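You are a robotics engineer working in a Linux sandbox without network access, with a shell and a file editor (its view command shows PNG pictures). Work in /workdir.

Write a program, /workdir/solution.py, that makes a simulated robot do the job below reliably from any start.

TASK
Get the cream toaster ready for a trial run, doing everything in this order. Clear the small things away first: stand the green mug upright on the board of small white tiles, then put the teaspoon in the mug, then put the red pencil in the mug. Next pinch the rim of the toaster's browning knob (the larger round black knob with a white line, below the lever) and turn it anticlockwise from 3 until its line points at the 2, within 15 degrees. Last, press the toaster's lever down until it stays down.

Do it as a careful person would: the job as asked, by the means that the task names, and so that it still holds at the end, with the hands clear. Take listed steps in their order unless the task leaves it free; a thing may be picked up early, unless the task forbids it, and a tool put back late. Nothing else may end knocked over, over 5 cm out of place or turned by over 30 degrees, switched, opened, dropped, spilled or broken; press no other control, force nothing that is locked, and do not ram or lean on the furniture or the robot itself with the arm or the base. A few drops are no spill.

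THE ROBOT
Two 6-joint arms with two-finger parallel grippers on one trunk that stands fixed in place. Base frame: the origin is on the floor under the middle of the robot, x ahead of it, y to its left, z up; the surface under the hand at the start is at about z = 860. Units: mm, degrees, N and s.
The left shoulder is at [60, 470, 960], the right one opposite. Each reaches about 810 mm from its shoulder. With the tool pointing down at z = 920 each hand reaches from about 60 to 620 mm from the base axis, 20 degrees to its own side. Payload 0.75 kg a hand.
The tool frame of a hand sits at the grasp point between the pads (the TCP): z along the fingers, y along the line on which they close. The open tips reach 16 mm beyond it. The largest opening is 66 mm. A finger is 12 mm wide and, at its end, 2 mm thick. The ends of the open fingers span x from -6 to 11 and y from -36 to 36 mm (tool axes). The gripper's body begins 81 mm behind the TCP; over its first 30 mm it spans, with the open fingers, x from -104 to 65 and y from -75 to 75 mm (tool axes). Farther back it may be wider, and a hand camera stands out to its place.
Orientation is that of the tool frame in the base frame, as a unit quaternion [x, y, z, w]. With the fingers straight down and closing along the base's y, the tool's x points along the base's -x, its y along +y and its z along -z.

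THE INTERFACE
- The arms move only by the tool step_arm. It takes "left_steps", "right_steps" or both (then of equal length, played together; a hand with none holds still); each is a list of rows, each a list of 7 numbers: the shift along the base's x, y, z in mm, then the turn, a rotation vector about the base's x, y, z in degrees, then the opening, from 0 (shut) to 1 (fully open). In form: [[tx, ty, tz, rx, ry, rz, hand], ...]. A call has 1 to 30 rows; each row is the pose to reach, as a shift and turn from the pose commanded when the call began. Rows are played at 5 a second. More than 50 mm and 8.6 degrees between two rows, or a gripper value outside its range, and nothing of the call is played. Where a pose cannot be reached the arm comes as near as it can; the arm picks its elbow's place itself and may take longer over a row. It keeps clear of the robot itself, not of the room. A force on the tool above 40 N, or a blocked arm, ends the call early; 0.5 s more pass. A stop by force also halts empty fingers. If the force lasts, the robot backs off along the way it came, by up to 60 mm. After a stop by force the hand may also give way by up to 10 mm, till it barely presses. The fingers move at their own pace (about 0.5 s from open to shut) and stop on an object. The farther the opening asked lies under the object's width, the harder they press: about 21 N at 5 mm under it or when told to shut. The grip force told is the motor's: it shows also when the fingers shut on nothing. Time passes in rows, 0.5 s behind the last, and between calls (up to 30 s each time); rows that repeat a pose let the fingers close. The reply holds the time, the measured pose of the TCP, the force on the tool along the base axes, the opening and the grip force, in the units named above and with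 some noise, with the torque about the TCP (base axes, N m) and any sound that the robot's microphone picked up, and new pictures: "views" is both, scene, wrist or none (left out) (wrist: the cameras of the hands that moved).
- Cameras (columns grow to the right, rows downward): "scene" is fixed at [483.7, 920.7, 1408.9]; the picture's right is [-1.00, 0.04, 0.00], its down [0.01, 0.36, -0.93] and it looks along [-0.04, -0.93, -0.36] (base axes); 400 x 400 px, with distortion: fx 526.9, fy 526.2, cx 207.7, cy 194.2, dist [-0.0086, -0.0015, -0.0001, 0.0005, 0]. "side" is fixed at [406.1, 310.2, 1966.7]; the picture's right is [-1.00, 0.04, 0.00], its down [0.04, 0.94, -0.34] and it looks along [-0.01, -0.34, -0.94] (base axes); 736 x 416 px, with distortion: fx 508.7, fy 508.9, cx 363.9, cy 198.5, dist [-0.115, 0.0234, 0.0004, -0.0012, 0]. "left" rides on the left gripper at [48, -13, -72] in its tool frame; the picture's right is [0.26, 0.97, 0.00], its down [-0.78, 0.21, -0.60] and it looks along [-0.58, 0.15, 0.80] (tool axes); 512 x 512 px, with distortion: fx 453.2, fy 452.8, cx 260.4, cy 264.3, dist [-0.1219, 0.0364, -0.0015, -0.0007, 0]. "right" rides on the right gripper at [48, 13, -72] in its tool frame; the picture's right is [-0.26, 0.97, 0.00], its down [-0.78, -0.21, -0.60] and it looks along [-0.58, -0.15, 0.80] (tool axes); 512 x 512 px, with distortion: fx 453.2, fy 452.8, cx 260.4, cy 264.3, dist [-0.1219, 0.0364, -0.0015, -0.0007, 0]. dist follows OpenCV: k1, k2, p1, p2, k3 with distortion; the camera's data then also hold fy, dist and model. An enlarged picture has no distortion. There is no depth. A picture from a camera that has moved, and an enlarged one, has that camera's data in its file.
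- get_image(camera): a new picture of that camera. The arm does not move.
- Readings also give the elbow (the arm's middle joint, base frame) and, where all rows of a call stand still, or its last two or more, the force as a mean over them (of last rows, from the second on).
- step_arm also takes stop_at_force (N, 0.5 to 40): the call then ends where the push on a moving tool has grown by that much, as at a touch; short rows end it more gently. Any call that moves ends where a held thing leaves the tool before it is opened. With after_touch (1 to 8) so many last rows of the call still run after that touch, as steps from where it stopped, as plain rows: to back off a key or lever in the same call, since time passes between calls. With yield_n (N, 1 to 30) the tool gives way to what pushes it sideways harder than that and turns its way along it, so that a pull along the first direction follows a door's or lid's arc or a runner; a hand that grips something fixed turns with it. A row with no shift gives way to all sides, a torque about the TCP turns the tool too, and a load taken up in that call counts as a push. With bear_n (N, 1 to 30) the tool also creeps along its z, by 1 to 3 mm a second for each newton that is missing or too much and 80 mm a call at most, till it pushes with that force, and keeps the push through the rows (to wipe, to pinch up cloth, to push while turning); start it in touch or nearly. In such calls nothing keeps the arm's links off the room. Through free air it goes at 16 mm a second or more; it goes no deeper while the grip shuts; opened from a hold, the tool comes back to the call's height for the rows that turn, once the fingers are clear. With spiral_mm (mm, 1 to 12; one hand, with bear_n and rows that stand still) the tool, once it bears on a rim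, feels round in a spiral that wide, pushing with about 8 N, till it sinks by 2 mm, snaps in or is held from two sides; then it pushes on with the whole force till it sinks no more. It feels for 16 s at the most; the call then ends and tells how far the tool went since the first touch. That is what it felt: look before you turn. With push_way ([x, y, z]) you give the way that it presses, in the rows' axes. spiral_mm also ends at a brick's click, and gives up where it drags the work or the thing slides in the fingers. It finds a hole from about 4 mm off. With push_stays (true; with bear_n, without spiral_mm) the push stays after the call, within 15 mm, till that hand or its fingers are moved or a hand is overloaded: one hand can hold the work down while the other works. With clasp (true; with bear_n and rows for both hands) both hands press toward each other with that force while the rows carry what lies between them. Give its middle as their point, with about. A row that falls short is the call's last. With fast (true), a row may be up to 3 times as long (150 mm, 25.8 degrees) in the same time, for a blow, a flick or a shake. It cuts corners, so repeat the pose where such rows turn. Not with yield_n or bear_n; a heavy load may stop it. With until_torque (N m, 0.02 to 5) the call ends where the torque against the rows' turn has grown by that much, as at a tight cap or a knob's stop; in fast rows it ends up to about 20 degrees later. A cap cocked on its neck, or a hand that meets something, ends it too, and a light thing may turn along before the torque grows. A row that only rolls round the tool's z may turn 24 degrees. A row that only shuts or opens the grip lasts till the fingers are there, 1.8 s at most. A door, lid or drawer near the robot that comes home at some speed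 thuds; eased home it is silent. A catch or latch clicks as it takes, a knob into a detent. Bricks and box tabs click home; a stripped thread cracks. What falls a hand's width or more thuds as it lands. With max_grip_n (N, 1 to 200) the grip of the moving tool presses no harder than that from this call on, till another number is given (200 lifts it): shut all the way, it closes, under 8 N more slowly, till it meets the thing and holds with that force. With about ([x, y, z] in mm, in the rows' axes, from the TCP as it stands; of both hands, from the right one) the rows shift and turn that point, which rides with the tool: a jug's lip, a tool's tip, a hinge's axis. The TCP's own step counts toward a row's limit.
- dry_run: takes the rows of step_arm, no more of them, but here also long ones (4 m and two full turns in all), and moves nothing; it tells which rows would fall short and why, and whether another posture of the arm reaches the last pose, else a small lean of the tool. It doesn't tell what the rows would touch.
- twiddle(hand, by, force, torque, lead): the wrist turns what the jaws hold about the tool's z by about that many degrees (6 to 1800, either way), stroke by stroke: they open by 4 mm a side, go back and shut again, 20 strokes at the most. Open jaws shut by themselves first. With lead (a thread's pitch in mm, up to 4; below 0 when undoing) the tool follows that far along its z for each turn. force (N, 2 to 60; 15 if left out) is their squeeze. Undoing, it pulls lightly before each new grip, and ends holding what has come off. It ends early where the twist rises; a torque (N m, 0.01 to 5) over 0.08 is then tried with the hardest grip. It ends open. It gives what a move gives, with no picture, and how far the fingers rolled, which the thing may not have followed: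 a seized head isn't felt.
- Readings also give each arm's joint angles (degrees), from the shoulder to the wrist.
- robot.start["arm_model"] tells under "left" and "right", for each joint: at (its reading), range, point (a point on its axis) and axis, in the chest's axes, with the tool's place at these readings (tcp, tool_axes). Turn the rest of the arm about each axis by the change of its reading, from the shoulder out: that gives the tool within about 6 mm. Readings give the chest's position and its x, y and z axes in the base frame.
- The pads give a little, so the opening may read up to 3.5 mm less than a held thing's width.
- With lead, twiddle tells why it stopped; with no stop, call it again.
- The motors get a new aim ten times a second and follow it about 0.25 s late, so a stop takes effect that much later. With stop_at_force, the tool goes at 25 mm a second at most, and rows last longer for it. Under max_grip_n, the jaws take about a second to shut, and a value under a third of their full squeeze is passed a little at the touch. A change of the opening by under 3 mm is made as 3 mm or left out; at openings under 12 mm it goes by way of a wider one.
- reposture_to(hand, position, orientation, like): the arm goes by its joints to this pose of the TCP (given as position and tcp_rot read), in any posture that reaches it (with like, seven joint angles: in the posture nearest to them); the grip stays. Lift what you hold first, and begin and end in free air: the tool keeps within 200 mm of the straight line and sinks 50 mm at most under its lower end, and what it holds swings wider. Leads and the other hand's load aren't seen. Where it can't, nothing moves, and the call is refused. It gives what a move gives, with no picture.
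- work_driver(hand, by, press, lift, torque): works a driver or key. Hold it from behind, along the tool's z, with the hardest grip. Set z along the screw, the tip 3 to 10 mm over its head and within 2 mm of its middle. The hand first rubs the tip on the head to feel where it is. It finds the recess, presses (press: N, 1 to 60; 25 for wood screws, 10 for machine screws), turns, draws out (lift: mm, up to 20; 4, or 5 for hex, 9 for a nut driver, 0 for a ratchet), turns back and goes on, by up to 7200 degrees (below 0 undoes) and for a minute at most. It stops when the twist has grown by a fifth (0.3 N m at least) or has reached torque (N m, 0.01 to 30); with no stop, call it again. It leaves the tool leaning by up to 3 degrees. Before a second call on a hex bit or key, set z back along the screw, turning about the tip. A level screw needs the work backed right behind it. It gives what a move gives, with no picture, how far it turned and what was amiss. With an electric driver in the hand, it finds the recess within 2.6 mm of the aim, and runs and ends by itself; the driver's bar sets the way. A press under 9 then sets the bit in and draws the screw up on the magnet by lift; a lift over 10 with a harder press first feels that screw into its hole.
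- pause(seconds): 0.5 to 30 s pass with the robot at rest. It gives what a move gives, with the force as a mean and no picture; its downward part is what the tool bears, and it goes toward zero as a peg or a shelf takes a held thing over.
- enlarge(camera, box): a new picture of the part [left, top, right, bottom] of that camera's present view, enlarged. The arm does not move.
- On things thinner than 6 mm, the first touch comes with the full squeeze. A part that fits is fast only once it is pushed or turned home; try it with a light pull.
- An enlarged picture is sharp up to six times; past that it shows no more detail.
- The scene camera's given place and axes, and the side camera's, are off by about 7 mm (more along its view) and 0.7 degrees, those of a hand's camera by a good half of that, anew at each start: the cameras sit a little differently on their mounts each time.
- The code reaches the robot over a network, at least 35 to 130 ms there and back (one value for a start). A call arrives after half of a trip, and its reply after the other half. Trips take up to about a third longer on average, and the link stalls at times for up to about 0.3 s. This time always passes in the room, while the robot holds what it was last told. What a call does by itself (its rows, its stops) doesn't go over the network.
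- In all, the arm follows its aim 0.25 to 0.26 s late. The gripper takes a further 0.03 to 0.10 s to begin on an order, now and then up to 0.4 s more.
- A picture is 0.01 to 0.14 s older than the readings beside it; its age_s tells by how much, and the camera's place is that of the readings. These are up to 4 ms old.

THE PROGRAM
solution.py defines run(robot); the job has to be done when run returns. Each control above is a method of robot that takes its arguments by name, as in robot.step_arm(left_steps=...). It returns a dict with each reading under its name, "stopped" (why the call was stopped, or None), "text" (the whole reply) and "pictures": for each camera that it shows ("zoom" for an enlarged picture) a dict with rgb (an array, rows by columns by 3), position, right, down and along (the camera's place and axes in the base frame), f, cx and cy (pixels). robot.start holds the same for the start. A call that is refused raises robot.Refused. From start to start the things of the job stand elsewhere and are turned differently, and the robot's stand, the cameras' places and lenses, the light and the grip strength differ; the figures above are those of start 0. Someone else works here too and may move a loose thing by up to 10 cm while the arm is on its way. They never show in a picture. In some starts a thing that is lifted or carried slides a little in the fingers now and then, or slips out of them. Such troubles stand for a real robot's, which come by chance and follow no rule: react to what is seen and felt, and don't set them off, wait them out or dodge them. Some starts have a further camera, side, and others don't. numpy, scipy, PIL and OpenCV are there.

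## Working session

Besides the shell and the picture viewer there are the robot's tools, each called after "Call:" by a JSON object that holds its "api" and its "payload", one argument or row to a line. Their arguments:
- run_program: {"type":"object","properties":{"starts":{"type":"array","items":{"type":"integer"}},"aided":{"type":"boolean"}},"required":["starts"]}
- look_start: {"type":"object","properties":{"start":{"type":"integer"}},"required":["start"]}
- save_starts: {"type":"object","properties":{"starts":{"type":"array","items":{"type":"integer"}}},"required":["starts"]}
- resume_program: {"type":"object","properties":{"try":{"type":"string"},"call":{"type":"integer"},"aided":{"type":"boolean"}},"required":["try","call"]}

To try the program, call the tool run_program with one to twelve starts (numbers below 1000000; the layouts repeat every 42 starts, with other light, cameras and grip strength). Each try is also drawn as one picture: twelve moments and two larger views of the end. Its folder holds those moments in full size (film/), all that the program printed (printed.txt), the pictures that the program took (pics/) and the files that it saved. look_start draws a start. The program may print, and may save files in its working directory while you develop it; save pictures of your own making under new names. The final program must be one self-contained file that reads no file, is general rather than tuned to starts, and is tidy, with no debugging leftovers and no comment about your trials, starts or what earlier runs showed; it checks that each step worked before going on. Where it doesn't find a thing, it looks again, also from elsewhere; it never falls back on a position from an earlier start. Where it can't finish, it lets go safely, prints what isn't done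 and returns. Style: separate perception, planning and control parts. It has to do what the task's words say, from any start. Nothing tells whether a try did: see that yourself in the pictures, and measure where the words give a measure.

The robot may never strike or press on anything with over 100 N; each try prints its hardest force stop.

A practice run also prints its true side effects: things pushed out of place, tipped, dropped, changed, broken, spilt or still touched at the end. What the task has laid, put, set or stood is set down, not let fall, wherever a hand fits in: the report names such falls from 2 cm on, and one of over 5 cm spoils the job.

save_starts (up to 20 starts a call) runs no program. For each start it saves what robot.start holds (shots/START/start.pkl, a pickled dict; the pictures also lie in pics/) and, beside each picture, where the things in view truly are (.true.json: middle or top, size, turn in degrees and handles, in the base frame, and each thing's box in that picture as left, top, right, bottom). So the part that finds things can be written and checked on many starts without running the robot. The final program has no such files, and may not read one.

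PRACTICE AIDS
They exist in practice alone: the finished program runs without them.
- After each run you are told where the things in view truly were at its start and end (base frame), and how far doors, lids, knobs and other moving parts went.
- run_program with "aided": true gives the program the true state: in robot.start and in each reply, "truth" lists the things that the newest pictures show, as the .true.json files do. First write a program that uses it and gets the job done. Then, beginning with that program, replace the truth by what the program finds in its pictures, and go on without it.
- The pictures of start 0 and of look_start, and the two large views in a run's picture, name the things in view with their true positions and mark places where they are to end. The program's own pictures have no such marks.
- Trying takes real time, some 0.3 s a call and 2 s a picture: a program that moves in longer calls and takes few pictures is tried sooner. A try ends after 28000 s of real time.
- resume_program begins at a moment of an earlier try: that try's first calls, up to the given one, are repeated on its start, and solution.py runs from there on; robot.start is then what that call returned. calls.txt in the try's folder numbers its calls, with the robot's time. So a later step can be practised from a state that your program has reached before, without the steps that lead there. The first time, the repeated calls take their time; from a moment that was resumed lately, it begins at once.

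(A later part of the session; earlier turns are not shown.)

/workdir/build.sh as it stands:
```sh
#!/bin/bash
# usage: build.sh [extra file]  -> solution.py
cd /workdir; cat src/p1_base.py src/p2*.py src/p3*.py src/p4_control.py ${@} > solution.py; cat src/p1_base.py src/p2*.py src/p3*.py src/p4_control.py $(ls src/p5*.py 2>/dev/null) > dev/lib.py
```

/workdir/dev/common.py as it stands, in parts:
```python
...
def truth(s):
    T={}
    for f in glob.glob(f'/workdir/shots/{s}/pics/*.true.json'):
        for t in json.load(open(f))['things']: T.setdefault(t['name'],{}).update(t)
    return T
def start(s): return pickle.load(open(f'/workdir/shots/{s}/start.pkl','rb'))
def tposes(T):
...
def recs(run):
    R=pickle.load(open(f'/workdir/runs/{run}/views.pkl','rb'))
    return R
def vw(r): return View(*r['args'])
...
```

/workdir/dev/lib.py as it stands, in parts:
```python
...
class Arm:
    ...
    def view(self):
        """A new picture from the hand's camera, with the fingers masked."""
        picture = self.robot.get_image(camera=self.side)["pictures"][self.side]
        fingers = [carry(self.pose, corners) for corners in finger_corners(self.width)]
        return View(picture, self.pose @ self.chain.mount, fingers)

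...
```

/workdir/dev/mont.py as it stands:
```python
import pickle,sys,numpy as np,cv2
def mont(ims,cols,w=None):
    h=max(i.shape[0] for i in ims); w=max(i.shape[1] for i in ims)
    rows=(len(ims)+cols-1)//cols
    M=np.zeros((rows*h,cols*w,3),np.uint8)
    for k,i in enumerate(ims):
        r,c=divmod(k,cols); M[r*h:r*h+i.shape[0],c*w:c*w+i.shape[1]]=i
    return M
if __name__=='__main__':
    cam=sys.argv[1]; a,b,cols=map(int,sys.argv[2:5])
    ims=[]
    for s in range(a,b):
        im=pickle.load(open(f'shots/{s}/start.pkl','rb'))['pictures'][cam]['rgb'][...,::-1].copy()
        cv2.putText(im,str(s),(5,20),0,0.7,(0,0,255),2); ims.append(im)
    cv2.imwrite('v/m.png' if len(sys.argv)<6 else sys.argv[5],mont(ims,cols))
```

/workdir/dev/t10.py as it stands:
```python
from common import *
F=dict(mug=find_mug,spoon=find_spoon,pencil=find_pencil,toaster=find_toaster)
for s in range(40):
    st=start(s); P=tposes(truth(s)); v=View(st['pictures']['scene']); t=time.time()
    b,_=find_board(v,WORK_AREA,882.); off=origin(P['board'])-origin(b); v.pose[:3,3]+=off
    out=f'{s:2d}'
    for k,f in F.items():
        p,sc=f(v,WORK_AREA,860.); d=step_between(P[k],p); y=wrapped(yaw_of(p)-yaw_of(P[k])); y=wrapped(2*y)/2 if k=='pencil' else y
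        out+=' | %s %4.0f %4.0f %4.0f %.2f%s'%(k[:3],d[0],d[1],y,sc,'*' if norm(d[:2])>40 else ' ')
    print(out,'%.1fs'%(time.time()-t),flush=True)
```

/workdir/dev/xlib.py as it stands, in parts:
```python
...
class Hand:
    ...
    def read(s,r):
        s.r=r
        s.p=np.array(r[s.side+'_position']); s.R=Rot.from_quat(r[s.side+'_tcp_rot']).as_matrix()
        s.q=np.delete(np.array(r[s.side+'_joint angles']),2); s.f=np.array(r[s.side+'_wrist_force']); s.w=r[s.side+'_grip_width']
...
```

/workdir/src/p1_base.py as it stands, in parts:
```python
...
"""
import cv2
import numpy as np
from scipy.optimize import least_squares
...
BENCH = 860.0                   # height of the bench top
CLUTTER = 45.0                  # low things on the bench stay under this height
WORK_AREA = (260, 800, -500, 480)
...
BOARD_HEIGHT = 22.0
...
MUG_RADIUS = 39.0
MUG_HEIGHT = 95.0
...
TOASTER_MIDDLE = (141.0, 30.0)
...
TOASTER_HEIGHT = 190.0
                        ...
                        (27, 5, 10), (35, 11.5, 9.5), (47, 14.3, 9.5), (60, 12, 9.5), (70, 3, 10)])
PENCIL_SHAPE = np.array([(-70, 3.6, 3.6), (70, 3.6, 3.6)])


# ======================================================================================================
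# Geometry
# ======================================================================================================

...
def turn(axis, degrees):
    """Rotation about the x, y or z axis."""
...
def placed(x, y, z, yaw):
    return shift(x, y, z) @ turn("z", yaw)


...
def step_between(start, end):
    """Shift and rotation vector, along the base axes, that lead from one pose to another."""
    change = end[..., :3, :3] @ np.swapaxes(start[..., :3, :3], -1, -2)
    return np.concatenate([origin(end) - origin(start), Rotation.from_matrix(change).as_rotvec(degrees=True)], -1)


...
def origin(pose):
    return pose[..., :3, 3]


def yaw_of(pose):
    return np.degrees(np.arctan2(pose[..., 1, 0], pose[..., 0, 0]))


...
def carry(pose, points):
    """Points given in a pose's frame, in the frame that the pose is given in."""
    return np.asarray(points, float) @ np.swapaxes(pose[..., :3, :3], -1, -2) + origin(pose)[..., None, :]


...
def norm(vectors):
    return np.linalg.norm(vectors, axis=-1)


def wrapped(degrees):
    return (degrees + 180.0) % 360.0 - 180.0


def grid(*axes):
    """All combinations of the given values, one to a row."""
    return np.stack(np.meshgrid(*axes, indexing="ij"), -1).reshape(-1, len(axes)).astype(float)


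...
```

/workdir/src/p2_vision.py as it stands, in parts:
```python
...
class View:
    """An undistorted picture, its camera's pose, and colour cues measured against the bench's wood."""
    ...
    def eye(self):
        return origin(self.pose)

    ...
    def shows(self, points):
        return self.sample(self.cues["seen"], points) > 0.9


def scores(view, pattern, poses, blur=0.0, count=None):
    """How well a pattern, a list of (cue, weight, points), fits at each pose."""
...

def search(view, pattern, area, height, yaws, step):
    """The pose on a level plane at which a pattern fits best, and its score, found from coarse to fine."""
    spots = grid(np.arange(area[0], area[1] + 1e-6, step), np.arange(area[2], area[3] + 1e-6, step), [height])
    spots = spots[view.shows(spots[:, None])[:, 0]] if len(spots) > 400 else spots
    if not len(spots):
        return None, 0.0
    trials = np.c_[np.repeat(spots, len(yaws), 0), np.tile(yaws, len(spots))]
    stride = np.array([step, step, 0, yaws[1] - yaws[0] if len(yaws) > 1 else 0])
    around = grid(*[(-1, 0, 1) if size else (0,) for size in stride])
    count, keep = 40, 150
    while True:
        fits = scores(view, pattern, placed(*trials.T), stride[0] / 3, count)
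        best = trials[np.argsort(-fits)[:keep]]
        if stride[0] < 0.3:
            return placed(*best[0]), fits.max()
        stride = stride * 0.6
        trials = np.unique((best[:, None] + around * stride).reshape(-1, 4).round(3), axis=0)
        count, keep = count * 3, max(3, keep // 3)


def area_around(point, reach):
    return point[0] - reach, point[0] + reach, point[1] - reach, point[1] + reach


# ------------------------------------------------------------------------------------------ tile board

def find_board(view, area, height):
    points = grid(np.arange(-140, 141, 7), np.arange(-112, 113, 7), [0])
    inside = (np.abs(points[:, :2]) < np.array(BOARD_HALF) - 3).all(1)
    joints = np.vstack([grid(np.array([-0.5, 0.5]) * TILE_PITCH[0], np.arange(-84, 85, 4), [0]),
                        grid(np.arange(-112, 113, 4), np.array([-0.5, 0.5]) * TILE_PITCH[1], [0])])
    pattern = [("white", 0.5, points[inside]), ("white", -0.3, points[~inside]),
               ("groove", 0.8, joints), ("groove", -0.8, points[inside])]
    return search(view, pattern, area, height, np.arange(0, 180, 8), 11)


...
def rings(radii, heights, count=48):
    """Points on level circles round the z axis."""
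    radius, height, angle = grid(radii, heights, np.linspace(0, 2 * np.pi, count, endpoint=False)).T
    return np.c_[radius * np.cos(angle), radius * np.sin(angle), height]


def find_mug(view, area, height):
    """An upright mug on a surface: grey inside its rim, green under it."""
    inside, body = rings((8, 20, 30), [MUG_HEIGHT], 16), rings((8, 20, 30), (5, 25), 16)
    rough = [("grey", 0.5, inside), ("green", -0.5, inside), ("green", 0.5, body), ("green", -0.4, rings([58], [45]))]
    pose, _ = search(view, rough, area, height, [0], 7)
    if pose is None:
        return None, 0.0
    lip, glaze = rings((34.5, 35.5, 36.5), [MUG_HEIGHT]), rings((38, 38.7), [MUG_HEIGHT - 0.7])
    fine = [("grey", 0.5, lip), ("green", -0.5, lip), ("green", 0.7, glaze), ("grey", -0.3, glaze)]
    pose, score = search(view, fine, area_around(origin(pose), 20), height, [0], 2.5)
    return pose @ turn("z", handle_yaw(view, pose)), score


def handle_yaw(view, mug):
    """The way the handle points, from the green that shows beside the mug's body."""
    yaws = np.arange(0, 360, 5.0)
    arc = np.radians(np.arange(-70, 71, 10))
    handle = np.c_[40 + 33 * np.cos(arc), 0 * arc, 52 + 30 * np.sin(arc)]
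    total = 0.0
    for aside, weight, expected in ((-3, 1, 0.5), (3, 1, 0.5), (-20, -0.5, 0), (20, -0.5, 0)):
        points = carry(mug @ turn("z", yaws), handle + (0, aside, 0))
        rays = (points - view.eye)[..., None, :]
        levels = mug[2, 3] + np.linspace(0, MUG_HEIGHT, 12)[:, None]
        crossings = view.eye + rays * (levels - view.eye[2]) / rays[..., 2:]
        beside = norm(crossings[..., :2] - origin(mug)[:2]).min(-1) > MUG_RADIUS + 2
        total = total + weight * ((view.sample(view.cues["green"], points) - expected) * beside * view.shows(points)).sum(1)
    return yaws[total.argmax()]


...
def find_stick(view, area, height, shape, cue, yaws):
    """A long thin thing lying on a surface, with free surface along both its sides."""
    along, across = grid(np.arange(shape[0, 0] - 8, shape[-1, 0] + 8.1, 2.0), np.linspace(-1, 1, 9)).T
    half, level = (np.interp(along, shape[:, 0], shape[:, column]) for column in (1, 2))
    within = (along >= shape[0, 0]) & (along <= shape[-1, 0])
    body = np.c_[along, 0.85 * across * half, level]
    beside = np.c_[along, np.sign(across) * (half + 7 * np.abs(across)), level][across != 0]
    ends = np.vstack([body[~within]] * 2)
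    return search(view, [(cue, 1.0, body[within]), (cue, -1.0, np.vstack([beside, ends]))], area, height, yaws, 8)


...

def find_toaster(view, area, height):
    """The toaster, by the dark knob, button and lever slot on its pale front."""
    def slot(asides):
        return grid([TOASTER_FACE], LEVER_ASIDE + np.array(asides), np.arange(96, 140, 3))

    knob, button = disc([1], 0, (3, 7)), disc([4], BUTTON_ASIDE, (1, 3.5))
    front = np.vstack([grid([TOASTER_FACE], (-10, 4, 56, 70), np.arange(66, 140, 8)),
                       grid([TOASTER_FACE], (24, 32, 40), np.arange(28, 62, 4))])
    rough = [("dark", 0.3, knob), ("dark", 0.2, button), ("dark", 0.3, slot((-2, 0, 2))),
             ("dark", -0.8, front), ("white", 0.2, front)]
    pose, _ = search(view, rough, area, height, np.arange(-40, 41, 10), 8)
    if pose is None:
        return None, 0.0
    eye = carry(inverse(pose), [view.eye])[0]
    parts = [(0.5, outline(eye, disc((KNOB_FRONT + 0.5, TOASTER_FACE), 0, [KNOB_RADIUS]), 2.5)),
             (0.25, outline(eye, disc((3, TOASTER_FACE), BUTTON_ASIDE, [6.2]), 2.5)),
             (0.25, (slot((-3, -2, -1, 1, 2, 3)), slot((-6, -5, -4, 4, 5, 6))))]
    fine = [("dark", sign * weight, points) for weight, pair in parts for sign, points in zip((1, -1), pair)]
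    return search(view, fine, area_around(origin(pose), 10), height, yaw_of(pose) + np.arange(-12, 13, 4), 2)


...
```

View /workdir/v/a.png

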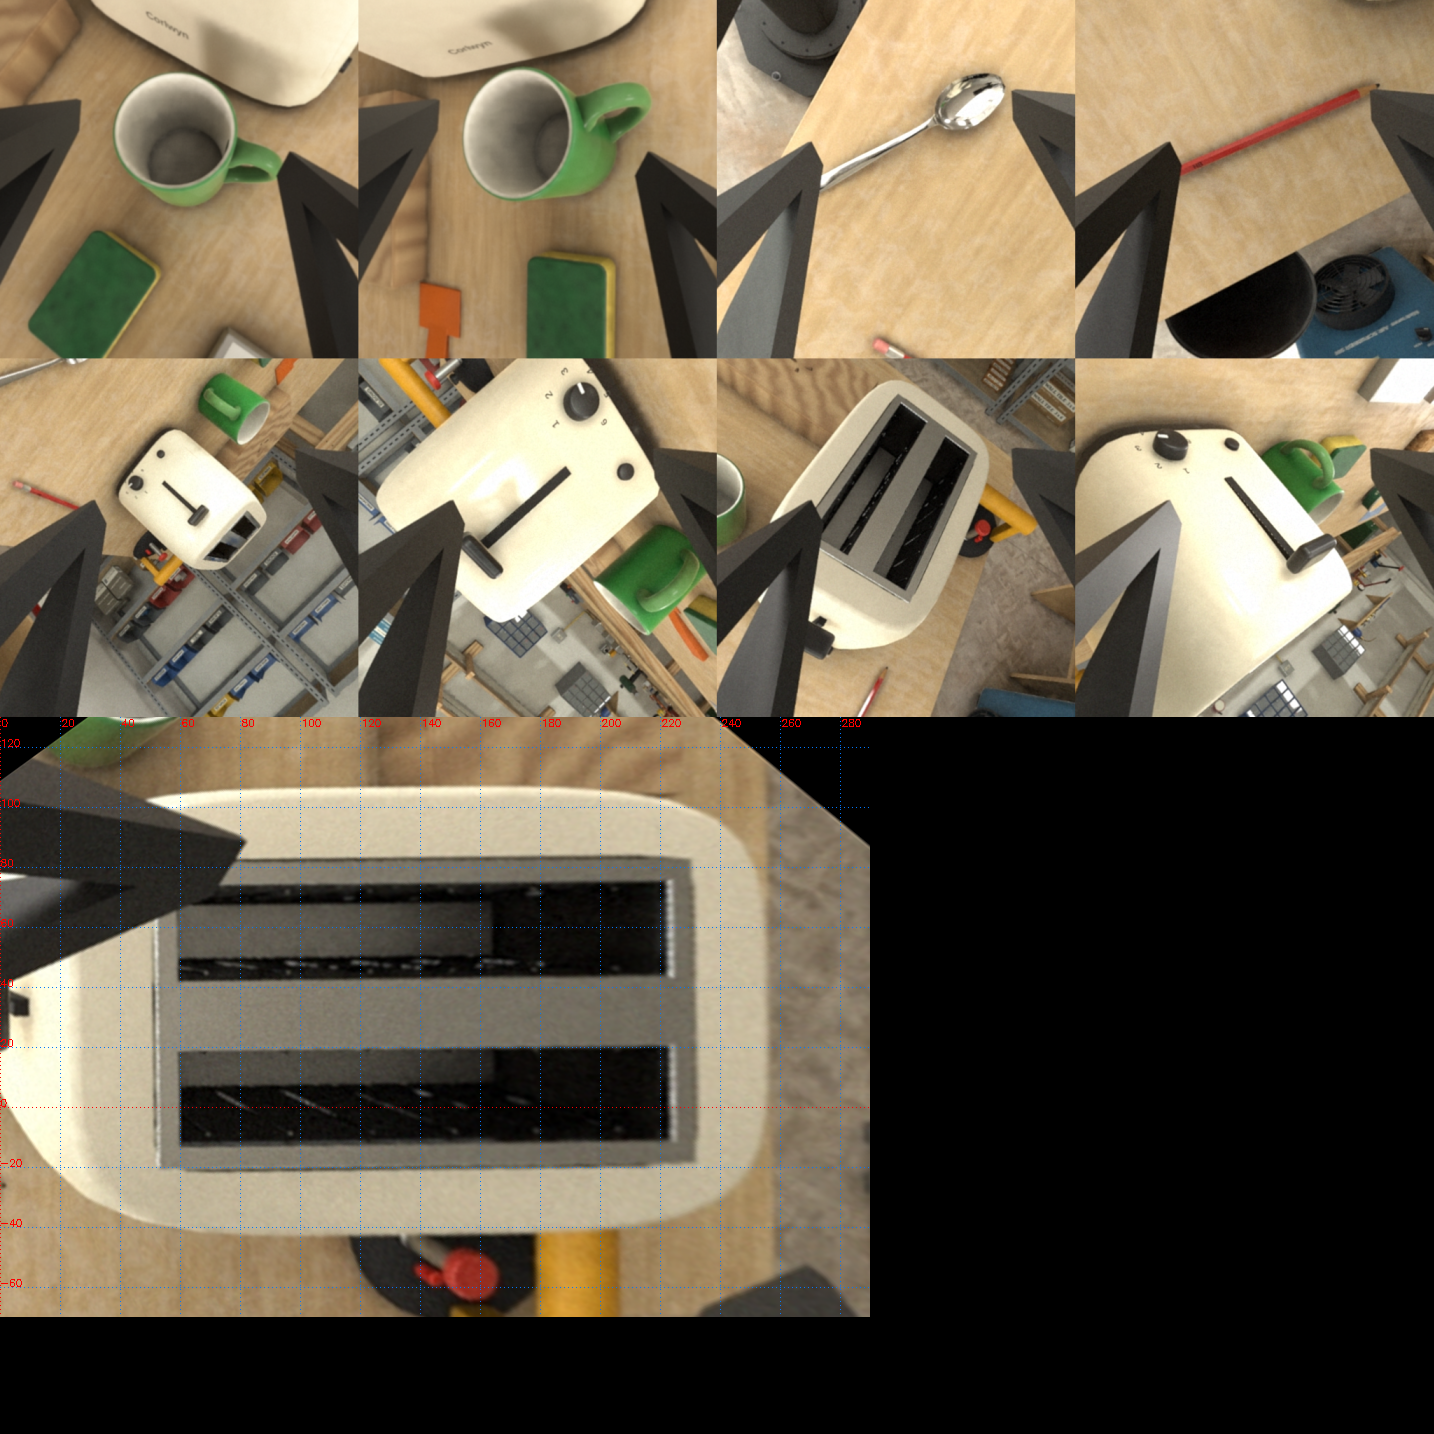

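```bash
cd /workdir && python - <<'E'
import re
p='src/p2_vision.py'; s=open(p).read()
old=s[s.index('def search('):s.index('def area_around')]
new='''def search(view, pattern, area, height, yaws, step):
    """The pose on a level plane at which a pattern fits best, and its score, found from coarse to fine.

    Without yaws, the pattern's x axis is kept turned towards the camera.
    """
    spots = grid(np.arange(area[0], area[1] + 1e-6, step), np.arange(area[2], area[3] + 1e-6, step), [height])
    spots = spots[view.shows(spots[:, None] + pattern[0][2].mean(0))[:, 0]] if len(spots) > 400 else spots
    if not len(spots):
        return None, 0.0
    trials = np.c_[np.repeat(spots, max(1, len(yaws)), 0), np.tile(yaws if len(yaws) else [0], len(spots))]
    stride = np.array([step, step, 0, yaws[1] - yaws[0] if len(yaws) else 0])
    around = grid(*[(-1, 0, 1) if size else (0,) for size in stride])
    count, keep = 40, 150
    while True:
        if not len(yaws):
            trials[:, 3] = np.degrees(np.arctan2(view.eye[1] - trials[:, 1], view.eye[0] - trials[:, 0]))
        fits = scores(view, pattern, placed(*trials.T), stride[0] / 3, count)
        best = trials[np.argsort(-fits)[:keep]]
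        if stride[0] < 0.3:
            return placed(*best[0]), fits.max()
        stride = stride * 0.6
        trials = np.unique((best[:, None] + around * stride).reshape(-1, 4).round(3), axis=0)
        count, keep = count * 3, max(3, keep // 3)


'''
s=s.replace(old,new)
old=s[s.index('def find_mug('):s.index('def handle_yaw')]
new='''def find_mug(view, area, height):
    """An upright mug on a surface: grey inside its rim, green on the wall that faces the camera."""
    inside, wall = rings((10, 22, 32), [MUG_HEIGHT], 16), rings([MUG_RADIUS], np.arange(12, 90, 12), 24)
    wall = wall[wall[:, 0] > 0.4 * MUG_RADIUS]
    beside = grid([0], (-56, -48, 48, 56), np.arange(30, 100, 12))
    rough = [("grey", 0.5, inside), ("green", -0.7, inside), ("green", 0.5, wall), ("grey", -0.5, wall), ("green", -0.3, beside)]
    pose, score = search(view, rough, area, height, (), 7)
    if pose is None:
        return None, 0.0
    lip, glaze = rings((34.5, 35.5, 36.5), [MUG_HEIGHT]), rings((38, 38.7), [MUG_HEIGHT - 0.7])
    fine = [("grey", 0.5, lip), ("green", -0.5, lip), ("green", 0.7, glaze), ("grey", -0.3, glaze)]
    pose, _ = search(view, fine, area_around(origin(pose), 10), height, (), 2)
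    return pose @ turn("z", handle_yaw(view, pose)), score


'''
s=s.replace(old,new)
s=s.replace('(cue, -1.0, np.vstack([beside, ends]))','(cue, -2.0, np.vstack([beside, ends]))')
s=s.replace('''def find_toaster(view, area, height):
    """The toaster, by the dark''','''def find_toaster_top(view, area, height):
    """The toaster roughly, by the two dark slots in its pale top."""
    points = grid(np.arange(-108, 109, 6), np.arange(-66, 67, 4), [0])
    along, aside = np.abs(points[:, :2]).T
    slots, border = (along < 80) & (np.abs(aside - 28) < 14), (along > 92) | (aside > 54)
    points += (*TOASTER_MIDDLE, TOASTER_HEIGHT)
    pattern = [("dark", 0.6, points[slots]), ("dark", -0.9, points[border]), ("white", 0.4, points[border])]
    return search(view, pattern, area, height, np.arange(-40, 41, 10), 10)


def find_toaster(view, area, height):
    """The toaster, by the dark''')
open(p,'w').write(s)
E
./build.sh; cd dev; sed -i 's/toaster=find_toaster)/toaster=find_toaster_top)/' t10.py; python t10.py
```

```text
 0 | mug    5    1    1 0.97  | spo    5   -4    1 0.42  | pen   14   -1    2 0.20  | toa    7   -7    2 0.93  3.3s
 1 | mug    2   -2   -2 0.94  | spo   -0    1   -1 0.23  | pen    0    5    1 0.24  | toa   -3    4   -0 0.95  3.6s
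 2 | mug    2   -6    0 0.97  | spo    2   -5    1 0.44  | pen    4   -2    2 0.19  | toa    3  -10    2 0.88  3.6s
 3 | mug    2   -0   -5 0.97  | spo    4   -0    0 0.34  | pen    2    5   -1 0.26  | toa    0    1    0 0.96  3.3s
 4 | mug   -2  -12   71 1.00  | spo   56 -158   63 0.28* | pen  -68    8   69 0.00* | toa -247  308   15 0.59* 3.3s
 5 | mug   18   -5 -157 1.00  | spo  205  230   70 0.25* | pen    7  -24    3 0.03  | toa   13  -31    3 0.69  3.6s
 6 | mug    5    4   10 0.95  | spo  146  161   62 0.29* | pen   -0    5    0 0.38  | toa   -1    7    2 0.92  3.3s
 7 | mug    5   -5 -178 1.00  | spo    3   -3    1 0.59  | pen    5   -7    0 0.33  | toa    1  -11   -0 0.90  3.4s
 8 | mug   -0    3   -8 1.00  | spo    0    5   -0 0.55  | pen    2    8    1 0.47  | toa   -1    8    0 0.93  3.7s
 9 | mug    6   -0 -157 1.00  | spo    4   -0    1 0.29  | pen    3   -1   -1 0.48  | toa    4   -2    0 0.96  3.7s
10 | mug    5   -3  121 0.98  | spo   72  -61  170 0.18* | pen    1   -3    1 0.21  | toa   -1   -2    0 0.76  3.8s
11 | mug   -1    9   -4 0.95  | spo    1    8   -0 0.53  | pen    6   10    1 0.61  | toa   -7   24    1 0.88  3.7s
12 | mug    2    6    3 0.98  | spo    4   -1    0 0.75  | pen    2   -6    1 0.67  | toa   -1    7    1 0.98  3.6s
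13 | mug    3   -3   -1 0.96  | spo   30   21 -165 0.34  | pen   -0  -11   -1 0.28  | toa   -1   -9    0 0.71  3.4s
14 | mug    2    2 -148 1.00  | spo   64   17   10 0.11* | pen  -37   -4    1 0.16  | toa   -0    1    2 0.97  3.7s
15 | mug   -0   -5  -46 0.99  | spo  252   65  -27 0.22* | pen  -13   49   -2 0.04* | toa   -5   -2   -0 0.80  3.7s
16 | mug    7   -0    4 0.98  | spo    3   -3   -0 0.40  | pen    8  -15   -0 0.37  | toa    5   -5    1 0.93  3.5s
17 | mug    7   -5    9 0.97  | spo    2   -3   -1 0.32  | pen  -35  -20    2 0.06* | toa    1  -15    0 0.87  3.7s
18 | mug    1   -2   -7 0.96  | spo   -1    2   -1 0.65  | pen   -5    1   -0 0.47  | toa   -3    0    0 0.96  3.7s
19 | mug    8   -4    9 0.95  | spo  172  230   68 0.20* | pen   -4  -13    1 0.15  | toa   -1  -14    0 0.95  3.6s
20 | mug    9   -4    3 0.97  | spo    1  -12    3 0.45  | pen    2  -11    2 0.20  | toa    3  -19    1 0.93  3.7s
21 | mug    3   -8   -1 0.99  | spo    0   -8   -1 0.21  | pen    0  -10    1 0.17  | toa    2  -18   -0 0.86  3.7s
22 | mug    2   -6    2 0.94  | spo   -2   -9   -2 0.48  | pen  -11  -19    1 0.27  | toa    4  -16    0 0.98  3.6s
23 | mug    1   -3   63 0.99  | spo    2    4    1 0.32  | pen -155  422   49 0.13* | toa   -2   10   -0 0.85  3.6s
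24 | mug   23  -18 -126 0.99  | spo   -3    1    1 0.64  | pen   -5   -2   -0 0.37  | toa    5  -11   -4 0.79  3.5s
25 | mug  -10   -1    3 0.99  | spo   -2   12   -0 0.38  | pen    6   20   -2 0.14  | toa -271  196    1 0.75* 3.2s
26 | mug   -0    1  -21 1.00  | spo    3   -5   -0 0.45  | pen    2   -5   -1 0.52  | toa    1   -2    0 0.97  3.7s
27 | mug    3  -11   -0 0.97  | spo   -1  -14   -1 0.64  | pen   -7  -27    2 0.25  | toa   12  -31    2 0.93  3.3s
28 | mug   -2   -3    5 1.00  | spo   -2    0   -2 0.43  | pen   -2    1    1 0.45  | toa   -9   -2   -0 0.77  3.3s
29 | mug   12   -1    4 0.98  | spo    6  -11    1 0.36  | pen    7  -26    1 0.20  | toa   25  -22    1 0.98  3.7s
30 | mug   -7    2 -178 0.98  | spo  127  189  -30 0.36* | pen    2   11    0 0.22  | toa   -8   28    2 0.75  3.6s
31 | mug   -3    7   72 0.99  | spo    0    6    3 0.35  | pen   69   74   79 0.04* | toa -251  326    5 0.71* 3.2s
32 | mug    3  -13    3 0.98  | spo  188  171  -16 0.30* | pen   -4  -25   -1 0.14  | toa  -18  -40   -2 0.70* 3.2s
33 | mug    6   -4  142 1.00  | spo  192  139  -80 0.22* | pen    2  -23    1 0.27  | toa    0  -19    1 0.80  3.3s
34 | mug    9   -8 -156 1.00  | spo    4  -12    6 0.22  | pen   -6  -24    2 0.10  | toa    1  -23    2 0.87  3.7s
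35 | mug    2   -7    3 0.99  | spo  207  212  130 0.25* | pen    1   -5    0 0.46  | toa    6  -13    3 0.63  3.6s
36 | mug    9   -6   -1 0.97  | spo  309   53  -58 0.27* | pen   -8  -36    1 0.13  | toa   15  -27    1 0.95  3.7s
37 | mug    0   -1 -166 1.00  | spo  -37   31   63 0.21* | pen   -6    2    1 0.06  | toa -188  247   10 0.64* 3.7s
38 | mug    1    1    7 1.00  | spo    0    2    0 0.45  | pen   -4    2    0 0.33  | toa   -3    7    0 0.86  3.2s
39 | mug    2   -6   -6 0.97  | spo  231  279  -31 0.28* | pen    1   -5    1 0.23  | toa   -9  -11   -2 0.82  2.8s
```

```bash
cd /workdir && python - <<'E'
p='src/p1_base.py'; s=open(p).read()
s=s.replace('''CLUTTER = 45.0                  # low things on the bench stay under this height''','''CLUTTER = 35.0                  # low things on the bench stay under this height''')
s=s.replace('''PENCIL_SHAPE = np.array([(-70, 3.6, 3.6), (70, 3.6, 3.6)])
''','''PENCIL_SHAPE = np.array([(-70, 3.6, 3.6), (70, 3.6, 3.6)])

# Half a stick's length, where along it to pinch, the height of its axis, and the yaws under which it looks the same.
Stick = namedtuple("Stick", "half pinch axis likenesses")
STICKS = {"spoon": Stick(70.0, -44.0, 6.0, (0,)), "pencil": Stick(86.0, -52.0, 3.6, (0, 180))}
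''')
s=s.replace('''import cv2
''','''from collections import namedtuple

import cv2
''')
open(p,'w').write(s)

p='src/p2_vision.py'; s=open(p).read()
old=s[s.index('def search('):s.index('def area_around')]
new='''def search(view, pattern, area, ground, yaws, step):
    """The level pose on the ground at which a pattern fits best, and its score, found from coarse to fine.

    Without yaws, the pattern's x axis is kept turned towards the camera.
    """
    def poses(trials):
        x, y, yaw = trials.T
        return placed(x, y, ground(x, y), yaw if len(yaws) else np.degrees(np.arctan2(view.eye[1] - y, view.eye[0] - x)))

    spots = grid(np.arange(area[0], area[1] + 1e-6, step), np.arange(area[2], area[3] + 1e-6, step), [0])
    if len(spots) > 400:
        spots = spots[view.shows(carry(poses(spots), pattern[0][2][::7])).any(1)]
    if not len(spots):
        return None, 0.0
    trials = (spots[:, None] + grid([0], [0], yaws if len(yaws) else [0])).reshape(-1, 3)
    stride = np.array([step, step, yaws[1] - yaws[0] if len(yaws) else 0])
    around = grid(*[(-1, 0, 1) if size else (0,) for size in stride])
    count, keep = 40, 150
    while True:
        fits = scores(view, pattern, poses(trials), stride[0] / 3, count)
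        best = trials[np.argsort(-fits)[:keep]]
        if stride[0] < 0.3:
            return poses(best)[0], fits.max()
        stride = stride * 0.6
        trials = np.unique((best[:, None] + around * stride).reshape(-1, 3).round(3), axis=0)
        count, keep = count * 3, max(3, keep // 3)


def level(height):
    """A ground of one height."""
    return lambda x, y: np.full(np.shape(x), height)


'''
s=s.replace(old,new)
s=s.replace('def find_board(view, area, height):','def find_board(view, area, _ground=None):').replace('search(view, pattern, area, height, np.arange(0, 180, 8), 11)','search(view, pattern, area, level(BENCH + BOARD_HEIGHT), np.arange(0, 180, 8), 11)')
old=s[s.index('def find_mug('):s.index('def handle_yaw')]
new='''def find_mug(view, area, ground):
    """An upright mug: grey inside its rim, green on the rim's outer edge and on the wall that faces the camera."""
    inside, wall = rings((10, 22, 32), [MUG_HEIGHT], 16), rings([MUG_RADIUS], np.arange(12, 90, 12), 24)
    wall = wall[wall[:, 0] > 0.4 * MUG_RADIUS]
    beside = grid([0], (-56, -48, 48, 56), np.arange(30, 100, 12))
    lip, glaze = rings((34.5, 35.5, 36.5), [MUG_HEIGHT]), rings((38, 38.7), [MUG_HEIGHT - 0.7])
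    body = [("grey", 0.3, inside), ("green", -0.5, inside), ("green", 0.3, wall), ("grey", -0.2, wall), ("green", -0.2, beside)]
    rim = [("grey", 0.2, lip), ("green", -0.3, lip), ("green", 0.5, glaze), ("grey", -0.3, glaze)]
    pose, score = search(view, body + rim, area, ground, (), 4)
    if pose is None:
        return None, 0.0
    pose, _ = search(view, rim, area_around(origin(pose), 4), level(pose[2, 3]), (), 2)
    return pose @ turn("z", handle_yaw(view, pose)), score


'''
s=s.replace(old,new)
s=s.replace('area, height','area, ground').replace('area_around(origin(pose), 10), height,','area_around(origin(pose), 10), ground,')
s=s.replace('''    pattern = [("dark", 0.6, points[slots]), ("dark", -0.9, points[border]), ("white", 0.4, points[border])]
''','''    walls = grid(np.arange(-90, 91, 30), (-70, 70), (-90, -60, -30)) + (*TOASTER_MIDDLE, TOASTER_HEIGHT)
    pattern = [("dark", 0.6, points[slots]), ("dark", -0.9, points[border]), ("white", 0.2, points[border]),
               ("white", 0.2, walls), ("dark", -0.3, walls)]
''')
open(p,'w').write(s)
E
./build.sh; cd dev; cat > t10.py <<'E'
from common import *
F=dict(mug=find_mug,toaster=find_toaster_top)
for s in range(40):
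    st=start(s); P=tposes(truth(s)); v=View(st['pictures']['scene']); t=time.time()
    out=f'{s:2d}'
    for k,f in F.items():
        p,sc=f(v,WORK_AREA,level(860.)); d=step_between(P[k],p); y=wrapped(yaw_of(p)-yaw_of(P[k])); y=wrapped(2*y)/2 if k=='pencil' else y
        out+=' | %s %4.0f %4.0f %4.0f %.2f%s'%(k[:3],d[0],d[1],y,sc,'*' if norm(d[:2])>60 else ' ')
    print(out,'%.1fs'%(time.time()-t),end='\n' if s%2 else '   ',flush=True)
E
python t10.py; cat > t11.py <<'E'
from common import *
R=recs('008_start0'); P=tposes(truth(0))
F=dict(mug=find_mug,spoon=find_spoon,pencil=find_pencil,toaster=find_toaster,top=find_toaster_top); P['top']=P['toaster']
for i in range(1,21):
    v=vw(R[i]); out=f'{i:2d}'; t=time.time()
    for k,f in F.items():
        p,sc=f(v,WORK_AREA,level(860.))
        if p is None: out+=' | none'; continue
        d=step_between(P[k],p); y=wrapped(yaw_of(p)-yaw_of(P[k])); y=wrapped(2*y)/2 if k=='pencil' else y
        out+=' | %s %5.1f %5.1f %4.0f %.2f '%(k[:3],d[0],d[1],y,sc) if norm(d[:2])<60 else ' | %s        ---       %.2f*'%(k[:3],sc)
    print(out,'%.1fs'%(time.time()-t),flush=True)
E
python t11.py
```

```text
 0 | mug   22   -0    6 0.68  | toa   26   -6    0 0.87  0.9s    1 | mug    5   -0   -7 0.66  | toa    1    1   -0 0.94  0.9s
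 2 | mug   -1   -8   -9 0.65  | toa   -4  -16    0 0.82  1.0s    3 | mug   19    0   -5 0.68  | toa   18   -0    0 0.95  1.0s
 4 | mug   -1  -17    1 0.70  | toa    1  -28   -3 0.79  0.9s    5 | mug   15  -43 -157 0.60  | toa   11  -80    4 0.65* 1.0s
 6 | mug   -9   11   10 0.62  | toa  -13   10    2 0.88  1.0s    7 | mug    9  -11 -178 0.71  | toa    6  -21    0 0.93  1.0s
 8 | mug    4   14   -8 0.69  | toa    4   18    0 0.94  0.9s    9 | mug   17   -3 -157 0.71  | toa   17   -7   -0 0.93  0.9s
10 | mug    1   -6   -9 0.63  | toa   -3   -9    0 0.79  0.9s   11 | mug   -1   40   -4 0.71  | toa   -7   56    0 0.90  1.0s
12 | mug   -1   17    3 0.68  | toa   -1   20    0 0.97  1.0s   13 | mug    8  -13    4 0.67  | toa    4  -22    0 0.75  0.9s
14 | mug  -12   -2 -148 0.70  | toa  -13   -1    1 0.95  1.0s   15 | mug   -4    7    4 0.63  | toa   -7    7    0 0.76  1.0s
16 | mug   13   -2   -1 0.66  | toa   11  -10    1 0.93  1.0s   17 | mug    3  -18    9 0.62  | toa   -3  -32    0 0.81  1.0s
18 | mug   -1    1   -7 0.68  | toa   -6    5   -1 0.96  1.1s   19 | mug  -18  -32    9 0.62  | toa  -27  -45    0 0.92  1.0s
20 | mug   10  -16    3 0.65  | toa    6  -33    0 0.88  1.0s   21 | mug   -7  -25   -1 0.66  | toa   -8  -38   -0 0.80  1.0s
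22 | mug   -6  -13    2 0.68  | toa   -4  -24    0 0.97  1.0s   23 | mug    7   26   -2 0.64  | toa    4   35   -0 0.85  1.0s
24 | mug    4  -10   -7 0.68  | toa    7  -16   -4 0.79  1.0s   25 | mug  -11   19    3 0.74  | toa  -20   48    0 0.78  1.0s
26 | mug   -1  -11  -21 0.68  | toa    2  -14    0 0.97  1.0s   27 | mug    5  -14    5 0.67  | toa   12  -36    0 0.86  1.0s
28 | mug    0   -7    5 0.69  | toa   -5   -9   -0 0.75  0.9s   29 | mug   23  -17    4 0.69  | toa   36  -37    0 0.98  1.0s
30 | mug    5   17 -177 0.63  | toa   -4   37    0 0.74  1.0s   31 | mug  -25   22   72 0.67  | toa  -39   34    2 0.83  1.0s
32 | mug   -5  -42    3 0.66  | toa  -31  -76   -0 0.73* 1.0s   33 | mug    9  -14   -3 0.70  | toa    4  -31    1 0.77  0.9s
34 | mug   -3  -34 -156 0.64  | toa  -11  -47    0 0.89  1.0s   35 | mug   -1  -22   -7 0.65  | toa   -1  -32    2 0.61  1.0s
36 | mug   -6  -31   -1 0.65  | toa   -0  -54    1 0.93  1.0s   37 | mug    5   15 -166 0.69  | toa    3   19   -0 0.76  1.0s
38 | mug    3   25    7 0.66  | toa   -1   28   -0 0.84  1.0s   39 | mug    8   -5   -6 0.67  | toa   -3   -9   -2 0.80  0.9s
 1 | mug        ---       0.22* | spo        ---       0.06* | pen        ---       0.00* | toa        ---       0.24* | top        ---       0.20* 1.6s
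 2 | mug        ---       0.26* | spo        ---       0.25* | pen        ---       0.00* | toa        ---       0.10* | top        ---       0.16* 1.7s
 3 | mug        ---       0.25* | spo        ---       0.29* | pen        ---       0.00* | toa        ---       0.08* | top        ---       0.14* 2.0s
 4 | mug  -1.5   1.8    0 0.58  | spo        ---       0.22* | pen  13.6   0.9    0 0.46  | toa        ---       0.28* | top        ---       0.15* 2.0s
 5 | mug        ---       0.28* | spo        ---       0.18* | pen  18.4   6.8    2 0.35  | toa        ---       0.30* | top        ---       0.15* 1.9s
 6 | mug        ---       0.20* | spo        ---       0.45* | pen        ---       0.00* | toa        ---       0.35* | top        ---       0.20* 1.4s
 7 | mug        ---       0.24* | spo        ---       0.33* | pen        ---       0.00* | toa        ---       0.17* | top        ---       0.20* 1.9s
 8 | mug        ---       0.25* | spo        ---       0.28* | pen        ---       0.00* | toa        ---       0.10* | top        ---       0.28* 2.0s
 9 | mug        ---       0.25* | spo        ---       0.10* | pen        ---       0.00* | toa        ---       0.07* | top        ---       0.23* 1.8s
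10 | mug        ---       0.27* | spo        ---       0.35* | pen        ---       0.00* | toa        ---       0.09* | top        ---       0.16* 2.1s
11 | mug  -1.2   2.9    3 0.74  | spo        ---       0.22* | pen        ---       0.00* | toa        ---       0.20* | top        ---       0.11* 1.3s
12 | mug  -1.8   2.9    0 0.83  | spo        ---       0.15* | pen        ---       0.00* | toa        ---       0.15* | top        ---       0.09* 1.3s
13 | mug        ---       0.14* | spo  -0.3  -0.2   -0 0.76  | pen -34.8   9.4    4 0.08  | toa        ---       0.23* | top        ---       0.01* 1.0s
14 | mug        ---       0.22* | spo  -0.0  -2.0    1 0.81  | pen        ---       0.01* | toa        ---       0.28* | none 1.0s
15 | mug        ---       0.27* | spo  -0.6  -0.1   -0 0.77  | pen   7.4   5.3    1 0.76  | toa  -7.3   5.4    3 0.64  | none 1.5s
16 | mug        ---       0.28* | spo        ---       0.10* | pen   6.1   1.2    1 0.88  | toa        ---       0.24* | top        ---       0.03* 1.2s
17 | mug  -5.9  -1.5   -5 0.81  | spo  -5.2 -12.7  165 0.43  | pen -31.6   2.8    1 0.59  | toa   0.0   0.4    1 0.64  | top -14.1   5.8    0 0.90  2.1s
18 | mug -13.3 -11.0   18 0.67  | spo        ---       0.16* | pen        ---       0.01* | toa  -0.5  -0.4    0 0.78  | top        ---       0.44* 1.8s
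19 | mug   0.3  -3.0   34 0.25  | spo        ---       0.20* | pen  15.2  -4.3    3 0.25  | toa        ---       0.22* | top   2.3  -2.9    0 0.85  1.6s
20 | mug  -6.7  -5.7    4 0.34  | spo        ---       0.18* | pen        ---       0.00* | toa  -0.8  -2.6   -0 0.65  | top        ---       0.25* 2.2s
```

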